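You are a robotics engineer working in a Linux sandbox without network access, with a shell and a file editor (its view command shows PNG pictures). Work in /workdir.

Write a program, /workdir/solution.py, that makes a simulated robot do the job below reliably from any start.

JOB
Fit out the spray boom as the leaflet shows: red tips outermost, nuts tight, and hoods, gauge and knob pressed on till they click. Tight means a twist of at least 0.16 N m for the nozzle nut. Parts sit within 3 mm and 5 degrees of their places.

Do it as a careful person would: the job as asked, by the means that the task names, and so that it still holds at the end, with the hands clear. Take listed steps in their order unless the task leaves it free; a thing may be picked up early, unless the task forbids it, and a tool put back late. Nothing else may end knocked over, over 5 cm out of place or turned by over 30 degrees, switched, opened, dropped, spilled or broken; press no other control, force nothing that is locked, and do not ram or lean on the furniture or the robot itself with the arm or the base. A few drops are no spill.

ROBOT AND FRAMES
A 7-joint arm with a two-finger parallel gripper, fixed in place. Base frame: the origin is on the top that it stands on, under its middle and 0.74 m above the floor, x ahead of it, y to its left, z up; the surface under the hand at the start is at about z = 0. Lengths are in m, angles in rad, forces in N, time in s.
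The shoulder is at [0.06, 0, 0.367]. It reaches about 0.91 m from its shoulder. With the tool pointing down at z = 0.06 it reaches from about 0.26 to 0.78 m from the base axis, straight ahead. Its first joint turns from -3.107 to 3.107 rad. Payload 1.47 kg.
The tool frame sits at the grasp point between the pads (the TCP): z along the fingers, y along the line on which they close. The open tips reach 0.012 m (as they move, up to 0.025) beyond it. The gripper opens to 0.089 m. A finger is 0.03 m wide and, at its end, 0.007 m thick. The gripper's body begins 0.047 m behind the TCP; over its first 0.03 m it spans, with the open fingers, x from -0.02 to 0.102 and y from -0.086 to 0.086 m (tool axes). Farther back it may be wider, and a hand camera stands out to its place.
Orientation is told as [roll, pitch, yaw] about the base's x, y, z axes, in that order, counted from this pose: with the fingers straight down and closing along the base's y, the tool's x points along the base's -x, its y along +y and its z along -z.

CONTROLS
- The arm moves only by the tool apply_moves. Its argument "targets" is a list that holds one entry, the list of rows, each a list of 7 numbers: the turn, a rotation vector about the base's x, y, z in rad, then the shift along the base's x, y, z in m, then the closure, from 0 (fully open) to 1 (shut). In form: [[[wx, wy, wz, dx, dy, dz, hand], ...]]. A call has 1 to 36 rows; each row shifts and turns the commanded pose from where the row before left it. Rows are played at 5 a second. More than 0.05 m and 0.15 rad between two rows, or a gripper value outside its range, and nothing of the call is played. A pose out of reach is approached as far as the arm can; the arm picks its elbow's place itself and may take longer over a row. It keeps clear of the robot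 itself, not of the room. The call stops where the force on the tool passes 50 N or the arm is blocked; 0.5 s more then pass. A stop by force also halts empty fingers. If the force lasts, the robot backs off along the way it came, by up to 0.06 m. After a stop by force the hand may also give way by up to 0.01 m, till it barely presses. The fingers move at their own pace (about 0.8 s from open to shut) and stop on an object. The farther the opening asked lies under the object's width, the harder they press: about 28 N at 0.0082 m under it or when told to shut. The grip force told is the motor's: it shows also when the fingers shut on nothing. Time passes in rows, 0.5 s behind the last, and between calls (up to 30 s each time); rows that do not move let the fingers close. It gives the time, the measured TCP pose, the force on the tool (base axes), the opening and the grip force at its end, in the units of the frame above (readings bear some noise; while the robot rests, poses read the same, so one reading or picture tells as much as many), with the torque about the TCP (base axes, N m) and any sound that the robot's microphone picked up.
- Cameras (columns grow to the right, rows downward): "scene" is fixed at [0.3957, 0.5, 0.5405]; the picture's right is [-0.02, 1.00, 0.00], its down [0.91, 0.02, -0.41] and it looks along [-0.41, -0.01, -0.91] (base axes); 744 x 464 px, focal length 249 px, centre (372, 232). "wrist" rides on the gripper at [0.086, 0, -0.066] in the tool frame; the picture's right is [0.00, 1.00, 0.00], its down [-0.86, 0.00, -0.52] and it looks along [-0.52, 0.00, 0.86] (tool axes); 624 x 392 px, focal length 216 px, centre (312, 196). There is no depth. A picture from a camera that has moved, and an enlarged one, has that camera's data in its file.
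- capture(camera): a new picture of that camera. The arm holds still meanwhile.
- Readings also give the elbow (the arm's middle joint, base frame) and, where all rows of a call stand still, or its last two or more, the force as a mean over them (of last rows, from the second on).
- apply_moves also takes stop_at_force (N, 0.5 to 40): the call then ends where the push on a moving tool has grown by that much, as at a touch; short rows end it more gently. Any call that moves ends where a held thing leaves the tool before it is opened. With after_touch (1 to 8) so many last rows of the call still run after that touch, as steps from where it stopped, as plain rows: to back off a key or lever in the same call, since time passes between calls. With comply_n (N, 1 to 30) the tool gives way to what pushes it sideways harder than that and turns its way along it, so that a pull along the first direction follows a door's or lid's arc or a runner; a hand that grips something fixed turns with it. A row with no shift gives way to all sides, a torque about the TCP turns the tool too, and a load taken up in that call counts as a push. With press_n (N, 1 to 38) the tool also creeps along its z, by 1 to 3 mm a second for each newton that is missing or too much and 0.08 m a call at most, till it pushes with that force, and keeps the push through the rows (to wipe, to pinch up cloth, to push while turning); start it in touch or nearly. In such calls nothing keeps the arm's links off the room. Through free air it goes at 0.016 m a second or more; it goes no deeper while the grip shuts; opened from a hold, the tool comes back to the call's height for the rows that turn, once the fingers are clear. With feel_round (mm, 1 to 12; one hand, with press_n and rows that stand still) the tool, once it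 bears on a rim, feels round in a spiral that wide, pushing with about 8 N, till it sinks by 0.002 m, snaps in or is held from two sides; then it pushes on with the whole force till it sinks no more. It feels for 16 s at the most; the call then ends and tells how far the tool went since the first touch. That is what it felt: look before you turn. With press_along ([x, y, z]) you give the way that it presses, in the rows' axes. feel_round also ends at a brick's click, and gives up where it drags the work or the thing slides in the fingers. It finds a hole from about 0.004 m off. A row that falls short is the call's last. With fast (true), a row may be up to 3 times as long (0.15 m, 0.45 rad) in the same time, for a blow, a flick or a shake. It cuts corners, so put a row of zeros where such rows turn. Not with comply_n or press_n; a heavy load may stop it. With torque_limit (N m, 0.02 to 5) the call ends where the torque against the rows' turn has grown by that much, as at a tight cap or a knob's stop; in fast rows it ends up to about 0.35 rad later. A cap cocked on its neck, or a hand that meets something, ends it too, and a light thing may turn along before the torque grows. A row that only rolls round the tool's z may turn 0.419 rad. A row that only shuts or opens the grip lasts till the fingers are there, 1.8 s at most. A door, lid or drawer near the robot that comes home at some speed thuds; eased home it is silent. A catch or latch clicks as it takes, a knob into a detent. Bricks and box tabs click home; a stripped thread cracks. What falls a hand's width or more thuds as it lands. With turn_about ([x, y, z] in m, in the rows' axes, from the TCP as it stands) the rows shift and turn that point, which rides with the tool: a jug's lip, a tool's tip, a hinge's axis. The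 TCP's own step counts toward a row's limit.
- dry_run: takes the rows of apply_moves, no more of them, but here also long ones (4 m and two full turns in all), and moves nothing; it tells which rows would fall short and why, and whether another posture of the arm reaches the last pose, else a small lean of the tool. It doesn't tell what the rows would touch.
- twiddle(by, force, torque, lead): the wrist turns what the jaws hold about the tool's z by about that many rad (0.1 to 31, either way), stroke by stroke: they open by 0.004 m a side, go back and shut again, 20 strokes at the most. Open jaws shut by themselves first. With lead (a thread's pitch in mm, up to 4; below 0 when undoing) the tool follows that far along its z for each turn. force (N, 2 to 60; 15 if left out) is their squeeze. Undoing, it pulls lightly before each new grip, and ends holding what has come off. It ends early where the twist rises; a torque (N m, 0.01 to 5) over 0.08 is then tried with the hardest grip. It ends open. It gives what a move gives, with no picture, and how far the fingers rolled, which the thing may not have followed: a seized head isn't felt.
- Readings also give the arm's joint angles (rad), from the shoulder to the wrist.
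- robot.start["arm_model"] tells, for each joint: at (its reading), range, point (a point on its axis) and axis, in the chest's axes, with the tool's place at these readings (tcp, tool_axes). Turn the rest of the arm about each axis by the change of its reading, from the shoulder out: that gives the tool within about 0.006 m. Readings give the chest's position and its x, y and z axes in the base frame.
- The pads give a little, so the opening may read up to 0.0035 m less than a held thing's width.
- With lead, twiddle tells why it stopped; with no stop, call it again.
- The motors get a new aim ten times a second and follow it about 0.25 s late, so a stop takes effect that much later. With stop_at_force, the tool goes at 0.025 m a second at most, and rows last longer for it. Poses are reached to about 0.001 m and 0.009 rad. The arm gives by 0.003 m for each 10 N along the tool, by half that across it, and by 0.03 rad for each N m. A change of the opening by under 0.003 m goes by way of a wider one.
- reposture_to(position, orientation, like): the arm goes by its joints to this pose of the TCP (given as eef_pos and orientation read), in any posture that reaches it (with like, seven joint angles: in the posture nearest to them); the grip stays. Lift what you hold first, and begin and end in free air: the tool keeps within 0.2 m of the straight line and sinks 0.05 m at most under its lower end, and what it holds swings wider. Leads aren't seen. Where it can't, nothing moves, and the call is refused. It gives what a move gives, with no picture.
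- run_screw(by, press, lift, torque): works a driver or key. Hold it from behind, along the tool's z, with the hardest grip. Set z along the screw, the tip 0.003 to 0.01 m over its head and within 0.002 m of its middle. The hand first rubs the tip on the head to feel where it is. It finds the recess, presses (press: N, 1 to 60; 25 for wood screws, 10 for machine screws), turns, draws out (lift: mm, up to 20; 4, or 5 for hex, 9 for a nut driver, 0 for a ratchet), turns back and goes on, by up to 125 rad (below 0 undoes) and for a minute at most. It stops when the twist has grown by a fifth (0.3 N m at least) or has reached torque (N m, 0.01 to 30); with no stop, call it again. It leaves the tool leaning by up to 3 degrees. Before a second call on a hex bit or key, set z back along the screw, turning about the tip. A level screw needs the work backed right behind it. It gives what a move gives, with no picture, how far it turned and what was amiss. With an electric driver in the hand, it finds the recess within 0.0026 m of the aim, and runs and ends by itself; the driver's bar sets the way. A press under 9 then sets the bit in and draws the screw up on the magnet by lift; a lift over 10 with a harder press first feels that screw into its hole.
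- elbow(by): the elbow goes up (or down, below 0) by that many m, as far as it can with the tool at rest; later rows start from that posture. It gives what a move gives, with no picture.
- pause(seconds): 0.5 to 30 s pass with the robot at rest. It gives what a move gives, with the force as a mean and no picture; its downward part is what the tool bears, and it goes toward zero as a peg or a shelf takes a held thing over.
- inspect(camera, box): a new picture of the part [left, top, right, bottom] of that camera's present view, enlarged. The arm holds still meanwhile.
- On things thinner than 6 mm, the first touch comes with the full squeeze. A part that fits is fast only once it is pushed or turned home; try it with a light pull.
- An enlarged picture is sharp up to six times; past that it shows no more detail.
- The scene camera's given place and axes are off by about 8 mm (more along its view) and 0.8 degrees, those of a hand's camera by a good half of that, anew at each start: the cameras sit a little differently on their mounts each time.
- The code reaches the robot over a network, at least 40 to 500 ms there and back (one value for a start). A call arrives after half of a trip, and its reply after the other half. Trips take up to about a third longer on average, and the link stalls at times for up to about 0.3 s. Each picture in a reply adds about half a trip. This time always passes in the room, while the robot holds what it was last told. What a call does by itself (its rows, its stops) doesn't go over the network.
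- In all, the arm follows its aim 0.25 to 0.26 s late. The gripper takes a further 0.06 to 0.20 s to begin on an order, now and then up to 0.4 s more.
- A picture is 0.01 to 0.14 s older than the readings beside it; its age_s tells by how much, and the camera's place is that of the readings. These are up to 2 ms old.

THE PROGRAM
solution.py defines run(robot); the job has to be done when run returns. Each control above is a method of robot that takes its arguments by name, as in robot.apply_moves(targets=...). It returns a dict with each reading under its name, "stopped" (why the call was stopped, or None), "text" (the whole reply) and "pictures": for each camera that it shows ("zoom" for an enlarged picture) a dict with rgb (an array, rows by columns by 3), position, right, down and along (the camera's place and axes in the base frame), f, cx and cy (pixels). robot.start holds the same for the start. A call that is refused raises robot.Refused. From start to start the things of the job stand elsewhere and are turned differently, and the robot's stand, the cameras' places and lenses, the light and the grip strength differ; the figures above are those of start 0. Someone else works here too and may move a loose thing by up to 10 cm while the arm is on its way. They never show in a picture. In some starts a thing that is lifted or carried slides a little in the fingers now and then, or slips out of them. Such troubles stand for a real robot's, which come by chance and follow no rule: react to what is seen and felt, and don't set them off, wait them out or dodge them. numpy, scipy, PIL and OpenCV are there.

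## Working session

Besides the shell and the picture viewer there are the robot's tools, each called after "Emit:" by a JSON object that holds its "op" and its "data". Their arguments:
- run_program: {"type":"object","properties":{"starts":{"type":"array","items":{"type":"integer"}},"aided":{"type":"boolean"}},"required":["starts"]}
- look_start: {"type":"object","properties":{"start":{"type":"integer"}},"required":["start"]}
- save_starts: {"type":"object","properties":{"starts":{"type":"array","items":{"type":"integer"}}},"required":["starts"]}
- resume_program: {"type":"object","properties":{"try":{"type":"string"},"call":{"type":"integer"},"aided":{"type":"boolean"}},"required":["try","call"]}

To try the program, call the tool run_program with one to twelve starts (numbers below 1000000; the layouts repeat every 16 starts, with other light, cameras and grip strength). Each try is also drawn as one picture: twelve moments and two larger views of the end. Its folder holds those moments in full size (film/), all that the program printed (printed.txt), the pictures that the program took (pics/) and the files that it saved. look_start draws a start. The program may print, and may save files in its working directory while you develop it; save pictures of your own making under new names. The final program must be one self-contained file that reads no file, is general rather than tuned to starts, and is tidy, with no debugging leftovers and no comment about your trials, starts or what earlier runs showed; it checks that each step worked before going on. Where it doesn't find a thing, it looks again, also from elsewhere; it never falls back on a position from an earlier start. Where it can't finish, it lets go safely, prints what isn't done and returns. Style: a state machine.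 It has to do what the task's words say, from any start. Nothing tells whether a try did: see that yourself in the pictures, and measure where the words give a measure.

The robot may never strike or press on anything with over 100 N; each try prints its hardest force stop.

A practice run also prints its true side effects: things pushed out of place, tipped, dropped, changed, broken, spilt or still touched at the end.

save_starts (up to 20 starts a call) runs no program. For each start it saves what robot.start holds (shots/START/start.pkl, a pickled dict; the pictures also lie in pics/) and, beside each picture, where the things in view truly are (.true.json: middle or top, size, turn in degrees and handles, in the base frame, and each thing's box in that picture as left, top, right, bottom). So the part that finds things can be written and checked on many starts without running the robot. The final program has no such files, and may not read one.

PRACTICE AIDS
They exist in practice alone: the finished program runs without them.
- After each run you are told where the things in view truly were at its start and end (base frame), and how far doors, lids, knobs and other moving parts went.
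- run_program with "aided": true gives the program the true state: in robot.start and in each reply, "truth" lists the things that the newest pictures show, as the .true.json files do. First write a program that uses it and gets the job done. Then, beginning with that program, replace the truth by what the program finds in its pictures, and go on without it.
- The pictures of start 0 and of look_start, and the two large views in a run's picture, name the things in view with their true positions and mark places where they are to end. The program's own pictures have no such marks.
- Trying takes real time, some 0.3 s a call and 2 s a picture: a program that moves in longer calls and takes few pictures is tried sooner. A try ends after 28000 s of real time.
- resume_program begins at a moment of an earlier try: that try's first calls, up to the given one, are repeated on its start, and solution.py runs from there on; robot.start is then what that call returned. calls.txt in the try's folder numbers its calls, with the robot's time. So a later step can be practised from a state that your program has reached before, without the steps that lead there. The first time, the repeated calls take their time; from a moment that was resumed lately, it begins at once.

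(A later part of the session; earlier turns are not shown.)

```bash
cd /workdir && cat src/a_head.py src/b_world.py
```

```text
"""Fit out the spray boom: strainers, tips, nuts, hoods, gauge and knob, in the leaflet's order.

The hand camera is calibrated on the holes of the parts rack, the bench is surveyed, and each part
then runs through a state machine: choose, examine, pick, carry, fit, check.
"""
from dataclasses import dataclass, field

import cv2
import numpy as np
from scipy.optimize import least_squares, minimize
from scipy.spatial.transform import Rotation as Rot

MM = 0.001
UP = np.array([0.0, 0.0, 1.0])
TOOL_DOWN = np.diag([-1.0, 1.0, -1.0])


# ---------------------------------------------------------------- geometry

def unit(v):
    return v / np.linalg.norm(v, axis=-1, keepdims=True)


def wrap(angle):
    return (angle + np.pi) % (2 * np.pi) - np.pi


def level(bearing):
    return np.array([np.cos(bearing), np.sin(bearing), 0.0])


def turn(axis, angle):
    return Rot.from_rotvec(np.asarray(axis, float) * angle).as_matrix()


def angle_between(a, b):
    return np.arccos(np.clip(a @ b, -1, 1))


def across(axis):
    """Two unit vectors square to the axis and to each other; the first is level."""
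    first = np.cross(UP, axis)
    first = unit(first) if np.linalg.norm(first) > 1e-6 else np.array([1.0, 0.0, 0.0])
    return first, np.cross(axis, first)


def tool_axes(orientation):
    return Rot.from_euler("xyz", orientation).as_matrix() @ TOOL_DOWN


@dataclass
class Pose:
    """A frame: its origin and its axes as columns."""
    p: np.ndarray
    R: np.ndarray

    @staticmethod
    def on_table(x, y, yaw):
        return Pose(np.array([x, y, 0.0]), turn(UP, yaw))

    def out(self, points):
        return np.asarray(points) @ self.R.T + self.p

    def into(self, points):
        return (np.asarray(points) - self.p) @ self.R

    def shifted(self, by):
        return Pose(self.p + by, self.R)


def boxes(*rows):
    """Boxes from rows of x0, x1, y0, y1, z0, z1 in mm, as an array [box, low or high, axis]."""
    return np.sort(np.array(rows, float).reshape(-1, 3, 2), axis=2).transpose(0, 2, 1) * MM


def box_corners(box):
    return np.array([[x, y, z] for x in box[:, 0] for y in box[:, 1] for z in box[:, 2]])


def box_distance(points, solid):
    """Signed distance of each point from the nearest of the boxes."""
    gap = np.maximum(solid[:, 0] - points[:, None], points[:, None] - solid[:, 1])
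    return (np.linalg.norm(np.maximum(gap, 0), axis=2) + np.minimum(gap.max(2), 0)).min(1)


def box_skin(box, pitch):
    """Points on the faces of a box."""
    ticks = [np.linspace(a, b, int(np.ceil((b - a) / pitch)) + 1) for a, b in box.T]
    grid = np.stack(np.meshgrid(*ticks), -1).reshape(-1, 3)
    return grid[(np.isclose(grid, box[0]) | np.isclose(grid, box[1])).any(1)]


# ---------------------------------------------------------------- the things of the job

@dataclass(eq=False)
class Kind:
    """A round part. Heights run along its axis from its foot; all lengths are given in mm."""
    name: str
    colour: str
    sections: list      # cone sections: foot height, foot radius, top height, top radius
    band: tuple         # heights between which it is gripped
    width: float        # its diameter there
    entry: float        # height of its foot over the table when it first meets its seat
    home: float         # height of its foot over the table when it is fitted
    fitting: str        # "drop", "screw" or "snap"
    rests: tuple        # tilts in degrees at which it can lie on a flat surface

    def __post_init__(self):
        self.sections = np.array(self.sections) * MM
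        self.band = np.array(self.band) * MM
        self.width, self.entry, self.home = self.width * MM, self.entry * MM, self.home * MM
        self.rings = self.sections.reshape(-1, 2)
        self.height, self.radius = self.rings.max(0)

    def resting_height(self, tilt):
        """Height of its middle over a flat surface that it touches."""
        along, radius = self.rings.T
        return np.max(radius * abs(np.sin(tilt)) - (along - self.height / 2) * np.cos(tilt))


TIP_SECTIONS = [(0, 3.1, 5.5, 3.1), (5.5, 8, 7.7, 8), (7.7, 5.9, 16.5, 5.9), (16.5, 5.9, 20, 4)]
STRAINER = Kind("strainer", "white", [(0, 5.6, 20, 5.6), (20, 8.3, 24.2, 8.3), (24.2, 8.3, 25, 7.5)],
                (20, 25), 16.6, 67, 47, "drop", (0, 82, 180))
RED_TIP = Kind("red tip", "red", TIP_SECTIONS, (7.7, 16.5), 11.8, 72, 66.7, "drop", (0, 49, 104, 180))
BLUE_TIP = Kind("blue tip", "blue", TIP_SECTIONS, (7.7, 16.5), 11.8, 72, 66.7, "drop", (0, 49, 104, 180))
NUT = Kind("nut", "yellow", [(0, 14.1, 19, 14.1), (19, 14.1, 21, 12.5)],
           (2, 19), 28, 87, 57.5, "screw", (0, 90, 180))
HOOD = Kind("hood", "green", [(0, 19, 12, 19), (12, 19, 40, 28), (40, 28, 49.6, 28)],
            (40, 49.6), 56, 79, 43, "snap", (0, 77, 180))
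GAUGE = Kind("gauge", "white", [(0, 4.6, 10, 4.6), (10, 7.5, 19, 7.5), (19, 20.6, 36, 20.6)],
             (20, 35), 41.4, 56.5, 46, "snap", (0, 50, 90, 180))
KNOB = Kind("knob", "red", [(0, 8.5, 12, 8.5), (12, 18.3, 20, 18.3)],
            (12, 20), 36, 64.5, 55, "snap", (0, 52, 90, 180))
KINDS = (STRAINER, RED_TIP, BLUE_TIP, NUT, HOOD, GAUGE, KNOB)

# The boom's frame: origin on the table under the tee, x along the branch, y along the pipe.
NOZZLES = (-210, -70, 70, 210)
SEATS = {**{f"nozzle {n + 1}": np.array([0, y, 0]) * MM for n, y in enumerate(NOZZLES)},
         "tee": np.zeros(3), "tap": np.array([80, 0, 0]) * MM}
RACK_HOLES = np.array([[-115, 52 * n, 12] for n in range(-4, 5)]) * MM
RACK_BORES = np.array([7.8] * 4 + [10.3] + [12.3] * 4) * MM
PLANKS = boxes((-133, -97, -235, 235, 0, 12), (-36, 36, -260, 260, 0, 12), (36, 160, -30, 30, 0, 12),
               *[(36, 80, 225 * s, 260 * s, 0, 12) for s in (-1, 1)])
STOPS = boxes((-31, -17, -14, 14, 12, 30), (145, 160, -20, 20, 12, 34),
              *[(-28, 70, 240 * s, 255 * s, 12, 45) for s in (-1, 1)],
              *[(17 * r, 31 * r, 192 * s, 228 * s, 12, 30) for r in (-1, 1) for s in (-1, 1)])
PIPE = boxes((-10, 10, -240, 240, 12, 37), *[(-18, 18, y - 18, y + 18, 12, 41) for y in NOZZLES])
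BRASS = boxes((-15, 15, -15, 15, 12, 44), (15, 145, -8, 8, 12, 36), (62, 98, -14, 14, 12, 42))
FIXTURE = np.concatenate([PLANKS, STOPS, PIPE, BRASS])
POSTS = {**{f"nozzle {n + 1}": np.array([(41, 15.3, 51, 15.3), (51, 9.7, 67, 9.7)]) * MM for n in range(4)},
         "tee": np.array([(44, 9.5, 56.5, 9.5)]) * MM,
         "tap": np.array([(42, 10, 55, 10), (55, 4, 64.5, 4)]) * MM}
BACK_WALL = boxes((400, 600, -900, 900, 0, 1200))
LEAFLET_ZONE = boxes((160, 400, -400, 400, 0, 140), (230, 400, -400, 400, 0, 270))

# The leaflet's frame: origin at the middle of its lower edge, x backward, y along that edge.
LEAFLET_LEAN = np.radians(25)
LEAFLET_SHEET = boxes((0, 8, -212, 212, 0, 292))
LEAFLET_PROP = boxes((0, 190, -212, 212, 0, 8), (90, 190, -170, 170, 0, 190))

# The robot's own stand, in the base frame: plate, pedestal, mast and the arm's foot.
STAND = boxes((-147, 135, -128, 235, 66, 100), (-110, 110, -110, 110, 0, 70),
              (-145, -70, 130, 205, 100, 1200), (-5, 125, -65, 65, 100, 115), (8, 112, -52, 52, 100, 300))


@dataclass(eq=False)
class Part:
    kind: Kind
    middle: np.ndarray
    axis: np.ndarray = field(default_factory=UP.copy)
    seat: str = None        # where it has been fitted
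    failures: int = 0

    @property
    def tilt(self):
        return angle_between(self.axis, UP)

    def at(self, height):
        return self.middle + (height - self.kind.height / 2) * self.axis

    def distance(self, points):
        return round_distance(points, self.at(0), self.axis, self.kind.sections)

    def skin(self):
        return ring_points(self.at(0), self.axis, self.kind.rings).reshape(-1, 3)


def ring_points(foot, axis, rings, count=16):
    """Points on circles round an axis, as [circle, point, xyz]."""
    angles = np.linspace(0, 2 * np.pi, count, endpoint=False)[:, None]
    first, second = across(axis)
    circle = np.cos(angles) * first + np.sin(angles) * second
    return foot + rings[:, :1, None] * axis + rings[:, 1:, None] * circle


def round_distance(points, foot, axis, sections):
    """Signed distance of each point from a stack of cone sections."""
    height = ((points - foot) @ axis)[:, None]
    out = np.linalg.norm(points - foot - height * axis, axis=1, keepdims=True)
    z0, r0, z1, r1 = sections.T
    radial = out - (r0 + (r1 - r0) * np.clip((height - z0) / (z1 - z0), 0, 1))
    axial = np.maximum(z0 - height, height - z1)
    return (np.hypot(np.maximum(radial, 0), np.maximum(axial, 0)) + np.minimum(np.maximum(radial, axial), 0)).min(1)


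class Bench:
    """What is known to stand on the table."""

    def __init__(self):
        self.boom = None
        self.leaflet = None
        self.parts = []

    def seat(self, name, height=0.0):
        return self.boom.out(SEATS[name]) + height * UP

    def loose(self, kind=None):
        return [p for p in self.parts if p.seat is None and kind in (None, p.kind)]

    def sheet(self):
        return Pose(self.leaflet.p, self.leaflet.R @ turn([0, 1, 0], LEAFLET_LEAN))

    def solids(self):
        """The fixed things, as pairs of a frame and boxes in it."""
        solids = [(Pose(np.zeros(3), np.eye(3)), STAND)]
        if self.boom:
            solids += [(self.boom, FIXTURE), (self.boom, BACK_WALL)]
            solids += ([(self.sheet(), LEAFLET_SHEET), (self.leaflet, LEAFLET_PROP)] if self.leaflet
                       else [(self.boom, LEAFLET_ZONE)])
        return solids

    def distance(self, points, without=(), horizon=0.06):
        """Distance of each point from the nearest thing on the table, up to the horizon."""
        middle = (points.min(0) + points.max(0)) / 2
        span = np.linalg.norm(points - middle, axis=1).max() + horizon
        nearest = np.full(len(points), horizon)
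        for frame, solid in self.solids():
            inside = frame.into(middle)
            near = solid[np.linalg.norm(inside - np.clip(inside, solid[:, 0], solid[:, 1]), axis=1) < span]
            if len(near):
                nearest = np.minimum(nearest, box_distance(frame.into(points), near))
        for name, sections in POSTS.items() if self.boom else ():
            if np.linalg.norm(self.seat(name, 0.055) - middle) < span + 0.025:
                nearest = np.minimum(nearest, round_distance(points, self.seat(name), UP, sections))
        for part in self.parts:
            if part not in without and np.linalg.norm(part.middle - middle) < span + 0.04:
                nearest = np.minimum(nearest, part.distance(points))
        return nearest

    def floor(self, point):
        """Height of the surface that a loose thing at this place stands on."""
        return 0.012 if box_distance(self.boom.into([[point[0], point[1], 0.006]]), PLANKS)[0] < 0 else 0.0
```

```bash
cd /workdir && cat src/c_arm.py src/d_eye.py
```

```text
# ---------------------------------------------------------------- hand and arm

OPEN_GAP = 0.0888
PAD_HALF_WIDTH = 0.015
TRAVEL_HEIGHT = 0.18
HAND_BODY = boxes((-27, 27, -52, 52, -90, -47), (-38, 38, -55, 52, -180, -90), (-58, -30, -20, 20, -118, -76),
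                  (72, 112, -20, 20, -97, -55), (38, 80, -8, 8, -125, -85))


class Unable(Exception):
    """A step cannot be done the way it was tried."""


class Slipped(Exception):
    """The held part has left the fingers."""


def finger_reach(gap):
    """How far the finger ends stand beyond the TCP; they swing on 55 mm links."""
    return np.sqrt(0.055 ** 2 - (gap / 2 - 0.009) ** 2) - 0.030


def finger_boxes(gap):
    """Both fingers in the tool frame: two ends, two middles, then the knuckles."""
    y, z = gap / 2 / MM, finger_reach(gap) / MM
    outline = [(15.5, 0, 7, 0, 15), (16, 0, 13, 15, 37), (20, 2, 23, 37, 50), (20, 2, 38, 50, 72), (7, 20, 47, 60, 90)]
    return boxes(*[(-x, x, side * (y + y0), side * (y + y1), z - z0, z - z1)
                   for x, y0, y1, z0, z1 in outline for side in (-1, 1)])


class Kinematics:
    """Forward and inverse kinematics from the model that the robot reports."""

    def __init__(self, start):
        model = start["arm_model"]
        chest = np.array(start["chest position"])
        self.at = np.array(model["at"])
        self.low, self.high = np.array(model["range"]).T
        self.points = np.array(model["point"]) + chest
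        self.axes = unit(np.array(model["axis"]))
        self.tcp = np.array(model["tcp"]) + chest
        self.tool = tool_axes(start["orientation"])

    def forward(self, q):
        """Tool positions, tool axes, joint points and joint axes for rows of joint angles."""
        turned, shift = np.tile(np.eye(3), (len(q), 1, 1)), np.zeros((len(q), 3))
        points, axes = [], []
        for j in range(7):
            points.append(turned @ self.points[j] + shift)
            axes.append(turned @ self.axes[j])
            turned = turned @ Rot.from_rotvec(np.outer(q[:, j] - self.at[j], self.axes[j])).as_matrix()
            shift = points[-1] - turned @ self.points[j]
        return turned @ self.tcp + shift, turned @ self.tool, np.stack(points, 1), np.stack(axes, 1)

    def solve(self, poses, seed=None):
        """Elbow-up joint angles for tool poses, and which of the poses they reach."""
        p, R = np.array([pose.p for pose in poses]), np.array([pose.R for pose in poses])
        q = self.first_guess(p, R) if seed is None else np.tile(seed, (len(p), 1))
        for step in range(24):
            tcp, tool, points, axes = self.forward(q)
            miss = np.hstack([p - tcp, 0.3 * Rot.from_matrix(R @ tool.transpose(0, 2, 1)).as_rotvec()])
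            Jt = np.concatenate([np.cross(axes, tcp[:, None] - points), 0.3 * axes], 2)
            J = Jt.transpose(0, 2, 1)
            pull = -q * [0, 0, 0.5, 0, 0.1, 0, 0] * (step < 16)
            rest = miss[..., None] - J @ pull[..., None]
            change = pull + (Jt @ np.linalg.solve(J @ Jt + 1e-4 * np.eye(6), rest))[..., 0]
            q += change / np.maximum(1, abs(change).max(1, keepdims=True) / 0.4)
        if seed is None:
            q[:, 6] = wrap(q[:, 6])
        margin = np.array([0.1, 0.1, 0.1, 0.05, 0.1, 0.1, 0.2])
        inside = ((q > self.low + margin) & (q < self.high - margin)).all(1) & (q[:, 3] > 0.62)
        return q, inside & (np.linalg.norm(miss, axis=1) < 0.001)

    def first_guess(self, p, R):
        wrist = p - 0.247 * R[:, :, 2] - self.points[0]
        out = np.hypot(wrist[:, 0], wrist[:, 1])
        q = np.zeros((len(p), 7))
        q[:, 0] = np.arctan2(wrist[:, 1], wrist[:, 0])
        q[:, 1] = np.interp(out, [0.15, 0.35, 0.75], [0.0, 0.1, 1.2])
        q[:, 3] = np.interp(out, [0.15, 0.35, 0.75], [2.9, 2.6, 1.0])
        q[:, 5] = np.pi - q[:, 1] - q[:, 3]
        q[:, 6] = wrap(q[:, 0] - np.arctan2(R[:, 1, 0] + R[:, 0, 1], R[:, 0, 0] - R[:, 1, 1]))
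        return q

    def links(self, q):
        """Points along the middle of the wrist and forearm, as [posture, point, xyz]."""
        tcp, tool, points, axes = self.forward(q)
        along_tool = [tcp - back * tool[:, :, 2] for back in (0.2, 0.25)]
        return np.stack(along_tool + [points[:, 4] - back * axes[:, 4] for back in (0, 0.06, 0.12, 0.2, 0.3)], 1)


class Arm:
    """The robot's controls, with the commanded pose, the grip and the sounds kept track of."""

    def __init__(self, robot):
        self.robot = robot
        self.holding = None     # width of the thing in the fingers
        self.sounds = ""
        self.note(robot.start)
        self.aim = self.pose
        self.asked_gap = self.gap

    def note(self, reply):
        self.reply = reply
        self.pose = Pose(np.array(reply["eef_pos"], float), tool_axes(reply["orientation"]))
        self.joints = np.array(reply["joint angles"], float)
        self.gap = reply["finger_gap"]
        self.sounds += str(reply.get("heard", ""))

    def check_hold(self):
        if self.holding and self.gap < max(self.holding - 0.0045, self.asked_gap + 0.001):
            self.holding = None
            self.aim = self.pose
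            raise Slipped()

    def play(self, rows, **options):
        closure = float(np.clip(1 - self.asked_gap / OPEN_GAP, 0, 1))
        self.note(self.robot.apply_moves(targets=[[[*map(float, row), closure] for row in rows]], **options))

    def line(self, goal, step=0.015, touch=None):
        """Move straight to a pose. With touch (N), stop at such a push and tell whether there was one."""
        start, shift = self.aim, goal.p - self.aim.p
        spin = Rot.from_matrix(goal.R @ start.R.T).as_rotvec()
        count = int(np.clip(np.ceil(max(np.linalg.norm(shift) / step, np.linalg.norm(spin) / 0.1)), 1, 34))
        rows = [np.r_[spin, shift] / count] * count
        if touch:
            self.play(rows, stop_at_force=touch)
        else:
            self.play(rows + [np.zeros(6)] * int(np.linalg.norm(shift) > 0.004))
        stopped = bool(self.reply["stopped"])
        self.aim = goal
        if stopped and touch:
            self.aim = Pose(start.p + shift * ((self.pose.p - start.p) @ shift) / (shift @ shift), goal.R)
        self.check_hold()
        if (stopped and not touch) or np.linalg.norm(self.pose.p - self.aim.p) > 0.012:
            self.aim = self.pose
            raise Unable(f"the arm did not get there ({self.reply['stopped']})")
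        return stopped

    def settle(self, goal, within, tries=3):
        """Correct the small error with which a pose was reached."""
        for _ in range(tries):
            miss = goal.p - self.pose.p
            if np.linalg.norm(miss) < within:
                return
            self.line(self.aim.shifted(0.7 * miss))

    def grip(self, gap):
        self.asked_gap = float(np.clip(gap, 0, OPEN_GAP))
        self.play([np.zeros(6)] * 2)

    def let_go(self, gap):
        self.holding = None
        self.grip(gap)

    def swing(self, goal, joints):
        """Go to a pose by the joints."""
        orientation = Rot.from_matrix(goal.R @ TOOL_DOWN).as_euler("xyz")
        try:
            self.note(self.robot.reposture_to(position=goal.p.tolist(), orientation=orientation.tolist(),
                                              like=joints.tolist()))
        except self.robot.Refused as refusal:
            raise Unable(f"no way to that pose ({refusal})")
        arrived = not self.reply["stopped"] and np.linalg.norm(self.pose.p - goal.p) < 0.008
        self.aim = goal if arrived else self.pose
        self.check_hold()
        if not arrived:
            raise Unable(f"the arm was stopped on its way ({self.reply['stopped']})")

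    def can_follow(self, *goals):
        """Whether straight moves through these poses are in reach from here."""
        rows, last = [], self.aim
        for goal in goals:
            rows.append([*Rot.from_matrix(goal.R @ last.R.T).as_rotvec().tolist(), *(goal.p - last.p).tolist(),
                         float(1 - self.asked_gap / OPEN_GAP)])
            last = goal
        return "would fall short" not in self.robot.dry_run(targets=[rows])["text"]

    def screw(self, angle, torque, pitch):
        """Turn what is between the fingers; gives how far they rolled and whether the torque was reached."""
        self.holding = None
        self.note(self.robot.twiddle(by=angle, torque=torque, lead=pitch))
        self.aim, self.asked_gap = self.pose, self.gap
        return float(self.reply["fingers rolled"]), "torque asked" in (self.reply["stopped"] or "")


# ---------------------------------------------------------------- pictures

class View:
    """A picture with its camera; the mount's error (shift and turn, in the camera's axes) is allowed for."""

    def __init__(self, picture, mount_error=np.zeros(6), tool=None, gap=OPEN_GAP):
        self.picture, self.tool, self.gap = picture, tool, gap
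        self.rgb = np.asarray(picture["rgb"])
        self.f = picture["f"]
        self.centre = np.array([picture["cx"], picture["cy"]]) - 0.5
        self.size = np.array(self.rgb.shape[1::-1])
        axes = np.stack([picture["right"], picture["down"], picture["along"]], 1)
        self.told = Pose(np.array(picture["position"], float), Rot.from_matrix(axes).as_matrix())
        self.correct(mount_error)

    def correct(self, mount_error):
        self.camera = Pose(self.told.out(mount_error[:3]), self.told.R @ Rot.from_rotvec(mount_error[3:]).as_matrix())

    def pixels(self, points):
        seen = self.camera.into(points)
        return seen[..., :2] / np.maximum(seen[..., 2:], 0.002) * self.f + self.centre

    def shows(self, points, border=2):
        pixels = self.pixels(points)
        return ((pixels >= border) & (pixels <= self.size - 1 - border)).all(-1)

    def rays(self, pixels):
        flat = (np.asarray(pixels) - self.centre) / self.f
        return unit(np.concatenate([flat, np.ones_like(flat[..., :1])], -1)) @ self.camera.R.T

    def at_height(self, pixels, height):
        rays = self.rays(pixels)
        return self.camera.p + rays * (height - self.camera.p[2]) / np.minimum(rays[..., 2:], -0.01)

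    def sample(self, image, points, outside=0.0):
        """The image's values at a two-dimensional array of points."""
        return cv2.remap(image, self.pixels(points).astype(np.float32), None, cv2.INTER_LINEAR, borderValue=outside)


class Eye:
    """The hand camera."""

    def __init__(self, robot, arm):
        self.robot, self.arm = robot, arm
        self.whole = robot.start["pictures"]["wrist"]
        told = View(self.whole).told
        self.mount = Pose(arm.pose.into(told.p), arm.pose.R.T @ told.R)
        self.mount_error = np.zeros(6)

    def tool_for(self, camera):
        axes = camera.R @ self.mount.R.T
        return Pose(camera.p - axes @ self.mount.p, axes)

    def view_of(self, picture):
        view = View(picture, self.mount_error, gap=self.arm.gap)
        view.tool = self.tool_for(view.told)
        return view

    def look(self):
        return self.view_of(self.robot.capture(camera="wrist")["pictures"]["wrist"])

    def look_at(self, point, radius):
        """An enlarged picture of what lies within the radius of a point."""
        seen = self.mount.into(self.arm.pose.into(point))
        half = np.array([self.whole["cx"], self.whole["cy"]])
        depth = max(seen[2], 0.03)
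        share = np.clip(self.whole["f"] * radius * np.linalg.norm(seen) / depth ** 2 / half[1], 1 / 6, 1)
        if share > 0.8:
            return self.look()
        middle = np.clip(half + self.whole["f"] * seen[:2] / depth, share * half, (2 - share) * half)
        box = np.round([*(middle - share * half), *(middle + share * half)]).astype(int).tolist()
        return self.view_of(self.robot.inspect(camera="wrist", box=box)["pictures"]["zoom"])


def table_grid(middle, half, pitch, height):
    ticks = np.arange(-round(half / pitch), round(half / pitch) + 1) * pitch
    x, y = np.meshgrid(middle[0] + ticks, middle[1] + ticks, indexing="ij")
    return np.stack([x, y, np.full_like(x, height)], -1)


def find_cradle(view, middle, half, yaws, pitch):
    """Match the wooden cradle and rack to a picture. Gives the boom's frame, or None."""
    rgb = view.rgb.astype(np.float32)
    wood = cv2.GaussianBlur(np.clip((rgb[..., 0] - rgb[..., 1]) / (rgb.sum(2) + 10), 0, 0.25), (0, 0), 1)
    grid = table_grid(middle, half + 0.3, pitch, 0.015)
    plan = view.sample(wood, grid, outside=0.05)
    patch = table_grid((0, 0), 0.31, pitch, 0.0119)
    best, frame = 0.055, None
    for yaw in yaws:
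        points = Pose.on_table(0, 0, yaw).into(patch.reshape(-1, 3))
        plank, pipe = box_distance(points, PLANKS), box_distance(points, PIPE)
        on, off = (plank < 0.001) & (pipe > 0.004), ((plank > 0.004) & (plank < 0.03)) | (pipe < 0.001)
        kernel = (on / on.sum() - off / off.sum()).reshape(patch.shape[:2]).astype(np.float32)
        match = cv2.filter2D(plan, -1, kernel)
        if match.max() > best:
            best = match.max()
            frame = Pose.on_table(*grid.reshape(-1, 3)[match.argmax(), :2], yaw)
    return frame


def find_hole(view, expected, bore, search, pitch=0.0003):
    """The middle of a dark round hole in a level surface near the expected point, or None."""
    grid = table_grid(expected, bore / 2 + search, pitch, expected[2])
    if not view.shows(grid[::len(grid) - 1, ::len(grid) - 1]).all():
        return None
    red = view.sample(view.rgb[..., 0].astype(np.float32), grid)
    around = np.percentile(red, 70)
    dark = np.clip((0.75 * around - red) / (0.45 * around + 1), 0, 1)
    count, labels, stats, _ = cv2.connectedComponentsWithStats((dark > 0).astype(np.uint8))
    for n in range(1, count):
        left, top, width, height = stats[n, :4]
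        weight = dark * (labels == n)
        diameter = 2 * pitch * np.sqrt(weight.sum() / np.pi)
        whole = min(left, top) > 0 and max(left + width, top + height) < len(grid)
        if whole and abs(np.log(width / height)) < 0.2 and abs(diameter - bore) < 0.0012:
            return np.tensordot(weight, grid, 2) / weight.sum()
    return None


def calibrate(views, boom, mount_error):
    """Fit the camera's mount and the rack's place to the rack's holes as several views show them.

    Gives the mount's error, the boom's frame and how many of the views agree with them.
    """
    x = np.r_[mount_error, boom.p[:2], np.arctan2(boom.R[1, 0], boom.R[0, 0])]
    for search, softness in ((0.012, 0.5), (0.005, 0.12)):
        sightings = []
        for view in views:
            view.correct(x[:6])
            holes = enumerate(zip(Pose.on_table(*x[6:]).out(RACK_HOLES), RACK_BORES))
            found = {n: find_hole(view, hole, bore, search) for n, (hole, bore) in holes
                     if unit(view.camera.p - hole)[2] > 0.55}
            found = {n: view.pixels(hole) for n, hole in found.items() if hole is not None}
            if found:
                sightings.append((view, list(found), np.array(list(found.values()))))

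        def misses(x):
            holes = Pose.on_table(*x[6:]).out(RACK_HOLES)
            for view, _, _ in sightings:
                view.correct(x[:6])
            return [(view.pixels(holes[numbers]) - pixels).ravel() for view, numbers, pixels in sightings]

        x = least_squares(lambda x: np.concatenate(misses(x) + [12 * x[:6]]), x,
                          loss="cauchy" if softness < 0.2 else "soft_l1", f_scale=softness, x_scale=MM).x
    agreeing = sum(len(miss) >= 6 and np.median(abs(miss)) < 0.25 for miss in misses(x))
    DEBUG("calibrate", (x * 1000).round(2), [(len(m) // 2, round(float(np.median(abs(m))), 2)) for m in misses(x)])
    for view in views:
        view.correct(x[:6])
    return x[:6], Pose.on_table(*x[6:]), agreeing
```

```bash
cd /workdir && cat src/f_move.py dev/e7.py dev/dbg.py dev/pio.py dev/mont.py
```

```text
# ---------------------------------------------------------------- planning the arm's way

LINK_RADIUS = 0.05
BODY_SKIN = np.vstack([box_skin(box, 0.02) for box in HAND_BODY])


class Pilot:
    """Takes the hand from place to place, clear of what stands on the bench."""

    def __init__(self, arm, eye, bench, kinematics):
        self.arm, self.eye, self.bench, self.kinematics = arm, eye, bench, kinematics

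    def room(self, points, without=()):
        """The least distance of these points from the table and the things on it."""
        return min(self.bench.distance(points, without).min(), points[:, 2].min())

    def arm_room(self, joints, without=()):
        links = self.kinematics.links(joints[None])[0]
        return min(self.bench.distance(links, without, 0.1).min(), links[:, 2].min()) - LINK_RADIUS

    def rooms_along(self, start, end, load):
        """The room round hand, load and arm at postures evenly spaced between two sets of joint angles."""
        hand = np.vstack([box_corners(box) for box in (*finger_boxes(self.arm.gap), *HAND_BODY)]
                         + ([load.skin()[::2]] if load else []))
        postures = np.linspace(start, end, 3 + int(abs(end - start) @ [14, 14, 8, 10, 5, 5, 2]))
        tcps, tools, _, _ = self.kinematics.forward(postures)
        return np.array([min(self.room(Pose(p, R).out(hand)), self.arm_room(q))
                         for p, R, q in zip(tcps, tools, postures)])

    def way_is_clear(self, start, end, load):
        rooms = self.rooms_along(start, end, load)
        return rooms.min() > min(0.025, 0.8 * rooms[0], 0.8 * rooms[-1], rooms[0] - MM)

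    def travel(self, goal, joints, load=None):
        """Go to a pose by the joints, by way of higher poses where the direct way is not clear."""
        here = self.arm.joints
        if self.way_is_clear(here, joints, load):
            return self.arm.swing(goal, joints)
        shoulder = self.kinematics.points[0]
        for height, out in ((0.24, 0.6), (0.26, 0.42), (0.38, 0.42)):
            vias = []
            for end in (self.arm.pose, goal):
                offset = (end.p - shoulder) * [1, 1, 0]
                place = shoulder * [1, 1, 0] + unit(offset) * np.clip(np.linalg.norm(offset), 0.3, out)
                vias.append(Pose(place + max(height, end.p[2]) * UP, end.R))
            (first, second), reached = self.kinematics.solve(vias)
            for route in ([0], [1], [0, 1]):
                postures = [here, *[(first, second)[n] for n in route], joints]
                if reached[route].all() and all(self.way_is_clear(a, b, load) for a, b in zip(postures, postures[1:])):
                    for n in route:
                        self.arm.swing(vias[n], (first, second)[n])
                    return self.arm.swing(goal, joints)
        raise Unable("no clear way for the arm")

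    def point_camera(self, place, target, roll=None):
        """Bring the camera to a place, looking at the target; roll is the last joint's preferred angle."""
        along = unit(target - place)
        right, down = across(along)
        poses = [self.eye.tool_for(Pose(place, np.stack([right, down, along], 1) @ turn(UP, spin) @ turn([1, 0, 0], nod)))
                 for spin in np.radians(np.arange(0, 360, 20)) for nod in (0, -0.3)]
        joints, reached = self.kinematics.solve(poses)
        costs = 0.5 * abs(joints[:, 4]) + (abs(joints - self.arm.joints).max(1) + 0.3 * abs(joints[:, 6])
                                           if roll is None else 3 * abs(joints[:, 6] - roll))
        hand = np.vstack([BODY_SKIN] + [box_corners(box) for box in finger_boxes(self.arm.gap)])
        usable = (n for n in np.argsort(costs)
                  if reached[n] and min(self.room(poses[n].out(hand)), self.arm_room(joints[n])) > 0.025)
        for _, n in zip(range(3), usable):
            try:
                self.travel(poses[n], joints[n])
                self.arm.line(poses[n])
                return True
            except Unable as trouble:
                DEBUG("point_camera", trouble)
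                continue
        return False
def run(robot):
    arm=Arm(robot); eye=Eye(robot,arm); bench=Bench(); kin=Kinematics(robot.start); pilot=Pilot(arm,eye,bench,kin)
    bench.boom=find_cradle(View(robot.start['pictures']['scene']),(0.1,0),0.6,np.radians(np.arange(0,360,5)),0.008)
    def look(e,t,roll=None):
        ok=pilot.point_camera(bench.boom.out(e),bench.boom.out(t),roll)
        if not ok: print('cannot',e); return []
        return [eye.look()]
    views=look([-.04,.04,.36],[-.04,.04,0])
    yaw=np.arctan2(bench.boom.R[1,0],bench.boom.R[0,0])
    bench.boom=find_cradle(views[0],bench.boom.p,0.07,yaw+np.radians(np.arange(-5,5.1,1)),0.003)
    for e,t,roll in (([-.115,.1,.24],[-.115,.1,0],2.4),([-.03,.16,.24],[-.115,.08,0],.8),([-.115,.05,.24],[-.115,.12,0],-.8),([-.1,.14,.24],[-.115,.06,0],-2.4)):
        views+=look(e,t,roll)
    eye.mount_error,bench.boom,n=calibrate(views,bench.boom,eye.mount_error)
    for e in ([-.2,.22,.32],[-.12,.42,.32],[.06,.34,.34],[.08,0,.36],[-.03,-.2,.34],[.08,-.38,.34],[-.2,-.5,.32]):
        views+=look(e,[e[0],e[1],0])
    eye.mount_error,bench.boom,n=calibrate(views,bench.boom,eye.mount_error)
    np.save('cal.npy',np.r_[eye.mount_error,bench.boom.p[:2],np.arctan2(bench.boom.R[1,0],bench.boom.R[0,0])])
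    print(arm.reply['t'],_time.process_time())
import time as _time
np.set_printoptions(suppress=True, linewidth=200, precision=4)
def DEBUG(*a): print('  #', *a)
import json,glob,numpy as np,cv2
def load(f):
    p=json.load(open(f[:-4]+'.json'))
    for k in('position','right','down','along'): p[k]=np.array(p[k])
    p['rgb']=cv2.imread(f)[...,::-1].copy(); return p
from scipy.spatial.transform import Rotation as Rot
np.set_printoptions(suppress=True,linewidth=200)
CAL0=np.load('dev/cal0.npy')[:6]
def proj(p,X,x=CAL0):
    R=Rot.from_matrix(np.stack([p['right'],p['down'],p['along']],1)).as_matrix()
    q=(X-p['position']-R@x[:3])@(R@Rot.from_rotvec(x[3:6]).as_matrix()); return q[...,:2]/q[...,2:]*p['f']+[p['cx']-.5,p['cy']-.5]
def hit(p,u,v,z,x=CAL0):
    R=Rot.from_matrix(np.stack([p['right'],p['down'],p['along']],1)).as_matrix(); o=p['position']+R@x[:3]
    d=R@Rot.from_rotvec(x[3:6]).as_matrix()@[(u+.5-p['cx'])/p['f'],(v+.5-p['cy'])/p['f'],1]; return o+d*(z-o[2])/d[2]
def plane(p,o,e1,e2,r1,r2,s,grid=10,x=CAL0,gamma=1):
    # mm ranges; e1 to the right, e2 up
    a=np.arange(r1[0],r1[1],1/s); b=np.arange(r2[1],r2[0],-1/s); A,B=np.meshgrid(a,b)
    uv=proj(p,np.array(o)+A[...,None]*np.array(e1)/1e3+B[...,None]*np.array(e2)/1e3,x).astype('f')
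    im=cv2.remap(p['rgb'],uv[...,0],uv[...,1],cv2.INTER_CUBIC); im=(255*(im/255.)**gamma).astype('u1'); ov=im.copy()
    for t in range(-(-r1[0]//grid)*grid,r1[1],grid):
        u=int((t-r1[0])*s); cv2.line(ov,(u,0),(u,im.shape[0]),(0,255,255))
    for t in range(-(-r2[0]//grid)*grid,r2[1],grid):
        u=int((r2[1]-t)*s); cv2.line(ov,(0,u),(im.shape[1],u),(0,255,255))
    im=cv2.addWeighted(im,.75,ov,.25,0)
    for t in range(-(-r1[0]//grid)*grid,r1[1],grid): cv2.putText(im,str(t),(int((t-r1[0])*s)+1,10),0,.35,(255,0,255))
    for t in range(-(-r2[0]//grid)*grid,r2[1],grid): cv2.putText(im,str(t),(0,int((r2[1]-t)*s)-1),0,.35,(255,0,255))
    return im
def save(f,im): cv2.imwrite(f,im[...,::-1])
import sys
from PIL import Image
out=sys.argv[1]; cols=int(sys.argv[2]); rot=int(sys.argv[3]); sc=float(sys.argv[4]); fs=sys.argv[5:]
ims=[Image.open(f).convert('RGB').rotate(rot) for f in fs]
ims=[i.resize((int(i.width*sc),int(i.height*sc)),Image.LANCZOS) for i in ims]
w=max(i.width for i in ims);h=max(i.height for i in ims)
W=Image.new('RGB',(w*cols,h*((len(ims)+cols-1)//cols)))
for k,i in enumerate(ims): W.paste(i,((k%cols)*w,(k//cols)*h))
W.save(out)
```

View /workdir/start0/pics/000_scene.png

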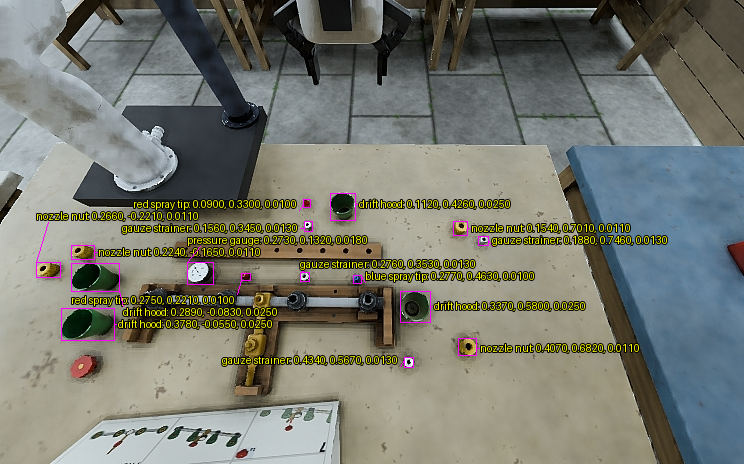

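```bash
cd /workdir && ls runs/ runs/011_start16 runs/011_start16/pics && cat dev/base.py dev/e5.py && python dev/mont.py v/a.png 3 0 1 runs/011_start16/pics/*wrist.png && cat shots/4/pics/*scene.true.json | head -c 2500
```

```text
runs/:
004_start0
005_start0
006_start0
007_start0
007_start6
008_start0
009_start0
010_start4
010_start9
011_start16
011_start17
011_start18
011_start19
011_start21
011_start22
011_start23
011_start24
011_start26
011_start27
011_start30
011_start31

runs/011_start16:
cal.npy
calls.txt
film
film.png
pics
printed.txt
solution.py

runs/011_start16/pics:
000_scene.json
000_scene.png
000_wrist.json
000_wrist.png
003_wrist.json
003_wrist.png
007_wrist.json
007_wrist.png
011_wrist.json
011_wrist.png
014_wrist.json
014_wrist.png
018_wrist.json
018_wrist.png
021_wrist.json
021_wrist.png
025_wrist.json
025_wrist.png
028_wrist.json
028_wrist.png
032_wrist.json
032_wrist.png
035_wrist.json
035_wrist.png
039_wrist.json
039_wrist.png
043_wrist.json
043_wrist.png
import numpy as np, pickle, json
from scipy.spatial.transform import Rotation as Rot
R0=np.diag([-1.,1.,-1.])
def rpy(r,p,y): return Rot.from_euler('xyz',[r,p,y]).as_matrix()@R0
class Arm:
    def __init__(s,robot):
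        s.r=robot; s.last=robot.start; s.hand=0.0; s.sync(); s.n=0
    def sync(s):
        s.p=np.array(s.last['eef_pos'],float); s.R=rpy(*s.last['orientation'])
    def rows(s,p,R=None,hand=None,step=0.045,turn=0.14):
        R=s.R if R is None else R
        if hand is not None: s.hand=hand
        d=np.array(p,float)-s.p; w=Rot.from_matrix(R@s.R.T).as_rotvec()
        n=int(max(1,np.ceil(np.linalg.norm(d)/step),np.ceil(np.linalg.norm(w)/turn)))
        s.p=np.array(p,float); s.R=R
        return [[*(w/n),*(d/n),s.hand]]*n
    def play(s,rows,**k):
        for i in range(0,len(rows),36):
            s.last=s.r.apply_moves(targets=[[[float(v) for v in r] for r in rows[i:i+36]]],**k)
            if s.last['stopped']: s.sync(); break
        return s.last
    def go(s,p,R=None,hand=None,step=0.045,**k):
        return s.play(s.rows(p,R,hand,step),**k)
    def save(s,name,rep):
        pickle.dump({k:v for k,v in rep.items()},open(name+'.pkl','wb'))
def brief(r):
    return ' | '.join(l for l in r['text'].split('\n') if not l.startswith(('chest','elbow','pictures')))
class Cam:
    def __init__(s,robot):
        st=robot.start; w=st['pictures']['wrist']; R=rpy(*st['orientation'])
        s.t=R.T@(w['position']-np.array(st['eef_pos'])); s.M=R.T@np.stack([w['right'],w['down'],w['along']],1); s.f=w['f']; s.c=np.array([w['cx'],w['cy']]); s.r=robot
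    def zoom(s,a,P,z=6):
        R=rpy(*a.last['orientation']); q=(R@s.M).T@(np.array(P)-np.array(a.last['eef_pos'])-R@s.t)
        u=s.c+s.f*q[:2]/q[2]; h=s.c/z; u=np.clip(u,h,2*s.c-h)
        return s.r.inspect(camera='wrist',box=[int(round(v)) for v in (*(u-h),*(u+h))])
def run(robot):
    a=Arm(robot); c=Cam(robot); k=Kinematics(robot.start)
    N=np.array([.3307,.3498])
    def do(name,xy,w,zf,yaw,seat,zs,yaw2=-1.5708):
        R=rpy(0,0,yaw); z=zf+reach(w); print('=====',name)
        jump(a,k,[*xy,.15],R,False); a.go([*xy,z+.02],hand=1-(w+.014)/.0888,step=.02); a.go([*xy,z],step=.01)
        r=a.go(a.p,hand=1-(w-.006)/.0888); print(short(r))
        r=a.go([*xy,.16],step=.02); print(short(r)); tru(robot,name,a.p)
        R=rpy(0,0,yaw2); jump(a,k,[*seat,.16],R,False); return z+zs
    def rel(name,w):
        r=a.go(a.p,hand=1-(w+.012)/.0888); print(short(r)); a.go(a.p+[0,0,.025],step=.01); tru(robot,name,a.p)
    def push(name,ztop,F):
        a.go([*a.p[:2],ztop+.0244+.008],hand=1,step=.003); a.go(a.p)
        r=a.go(a.p-[0,0,.016],step=.002,stop_at_force=F); print('push',short(r)); a.sync()
        a.go(a.p+[0,0,.01]); a.go(a.p,hand=.5); tru(robot,name,a.p)
    z=do('strainer',[.156,.345],.0166,.018,-1.57,N,.047)
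    a.go([*N,z+.024],step=.02); trim(a); tru(robot,'strainer',a.p)
    r=a.go([*a.p[:2],z-.003],step=.002,stop_at_force=4); print(z,short(r)); a.sync(); rel('strainer',.0166); push('strainer',.072,8); a.go([*N,.16])
    z=do('blue',[.277,.463],.0118,.009,0,N,.0665)
    a.go([*N,z+.010],step=.02); trim(a); tru(robot,'blue',a.p)
    r=a.go([*a.p[:2],z-.004],step=.002,stop_at_force=4); print(z,short(r)); a.sync(); rel('blue',.0118); push('blue',.0865,8); a.go([*N,.16])
    z=do('nut',[.154,.701],.028,.006,-1.0,N,.057)
    a.go([*N,z+.034],step=.02); trim(a); tru(robot,'nut',a.p)
    r=a.go([*a.p[:2],z-.004],step=.002,stop_at_force=4); print(z,short(r)); a.sync(); tru(robot,'nut',a.p)
    for i in range(3):
        r=a.last=robot.twiddle(by=20,force=15,torque=0.2,lead=2); print(short(r)); a.sync(); tru(robot,'nut',a.p)
        if 'twist' in r['text']: break
    a.go(a.p,hand=.5); a.go([*N,.16])
    z=do('hood',[.112,.426],.056,.034,-1.0,N,.041)
    a.go([*N,z+.05],step=.02); trim(a); tru(robot,'hood',a.p)
    r=a.go([*a.p[:2],z-.01],step=.003,stop_at_force=25); print(z,short(r)); a.sync(); rel('hood',.056); a.go([*N,.16])
    T=np.array([.3305,.2797])
    z=do('gauge',[.273,.132],.0414,.020,0,T,.0465)
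    a.go([*T,z+.015],step=.02); trim(a); tru(robot,'gauge',a.p)
    r=a.go([*a.p[:2],z-.01],step=.002,stop_at_force=25); print(z,short(r)); a.sync(); rel('gauge',.0414); a.go([*T,.16])
    T=np.array([.4103,.2795])
    z=do('knob',[.451,-.045],.036,.010,-1.57,T,.055)
    a.go([*T,z+.015],step=.02); trim(a); tru(robot,'knob',a.p)
    r=a.go([*a.p[:2],z-.01],step=.002,stop_at_force=25); print(z,short(r)); a.sync(); rel('knob',.038); a.go([*T,.16])
{"time_s": 0.0, "things": [{"name": "gauze strainer", "centre": [0.556, -0.285, 0.013], "size": [0.017, 0.017, 0.025], "yaw": -29.0, "tilt": 0, "foot_top_z": [0.0, 0.025]}, {"name": "red spray tip", "centre": [0.069, -0.491, 0.01], "size": [0.016, 0.016, 0.02], "yaw": -62.0, "tilt": 0, "foot_top_z": [0.0, 0.02], "box": [277, 388, 285, 396]}, {"name": "gauze strainer", "centre": [0.629, -0.307, 0.013], "size": [0.017, 0.017, 0.025], "yaw": 144.0, "tilt": 0, "foot_top_z": [0.0, 0.025]}, {"name": "gauze strainer", "centre": [0.346, -0.231, 0.013], "size": [0.017, 0.017, 0.025], "yaw": 65.0, "tilt": 0, "foot_top_z": [0.0, 0.025], "box": [324, 248, 330, 255]}, {"name": "blue spray tip", "centre": [-0.226, -0.336, 0.01], "size": [0.016, 0.016, 0.02], "yaw": -129.0, "tilt": 0, "foot_top_z": [0.0, 0.02], "box": [121, 413, 133, 422]}, {"name": "gauze strainer", "centre": [0.385, -0.162, 0.018], "size": [0.017, 0.017, 0.025], "yaw": -138.0, "tilt": 21, "foot_top_z": [0.003, 0.034], "box": [324, 226, 329, 234]}, {"name": "red spray tip", "centre": [0.274, -0.12, 0.007], "size": [0.016, 0.016, 0.02], "yaw": -2.0, "tilt": 104, "foot_top_z": [-0.006, 0.02]}, {"name": "nozzle nut", "centre": [0.77, -0.181, 0.011], "size": [0.028, 0.028, 0.021], "yaw": 40.0, "tilt": 0, "foot_top_z": [0.0, 0.021], "box": [413, 182, 421, 190]}, {"name": "drift hood",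 "centre": [0.456, 0.022, 0.025], "size": [0.056, 0.056, 0.05], "yaw": -140.0, "tilt": 0, "foot_top_z": [0.0, 0.05], "box": [309, 178, 325, 196]}, {"name": "nozzle nut", "centre": [0.625, -0.362, 0.011], "size": [0.028, 0.028, 0.021], "yaw": -87.0, "tilt": 0, "foot_top_z": [0.0, 0.021], "box": [417, 231, 426, 241]}, {"name": "drift hood", "centre": [0.667, -0.163, 0.025], "size": [0.056, 0.056, 0.05], "yaw": -37.0, "tilt": 0, "foot_top_z": [0.0, 0.05], "box": [386, 182, 402, 201]}, {"name": "nozzle nut", "centre": [0.095, -0.222, 0.011], "size": [0.028, 0.028, 0.021], "yaw": 52.0, "tilt": 0, "foot_top_z": [0.0, 0.021], "box": [243, 289, 256, 301]}, {"name": "drift hood", "centre": [-0.005, -0.195, 0.025], "size": [0.056, 0.056, 0.05], "yaw": -81.0, "tilt": 0, "foot_top_z": [0.0, 0.05], "box": [191, 293, 220, 316]}, {"name": "nozzle nut", "centre": [-0.192, -0.409, 0.011], "size": [0.028, 0.028, 0.021], "yaw": 83.0, "tilt": 0, "foot_top_z": [0.0, 0.021], "box": [139, 432, 160, 450]}, {"name": "drift hood", "centre": [-0.07, -0.308, 0.025], "size": [0.056, 0.056, 0.05], "yaw": -75.0, "tilt": 0, "foot_top_z": [0.0, 0.05], "box": [1
```

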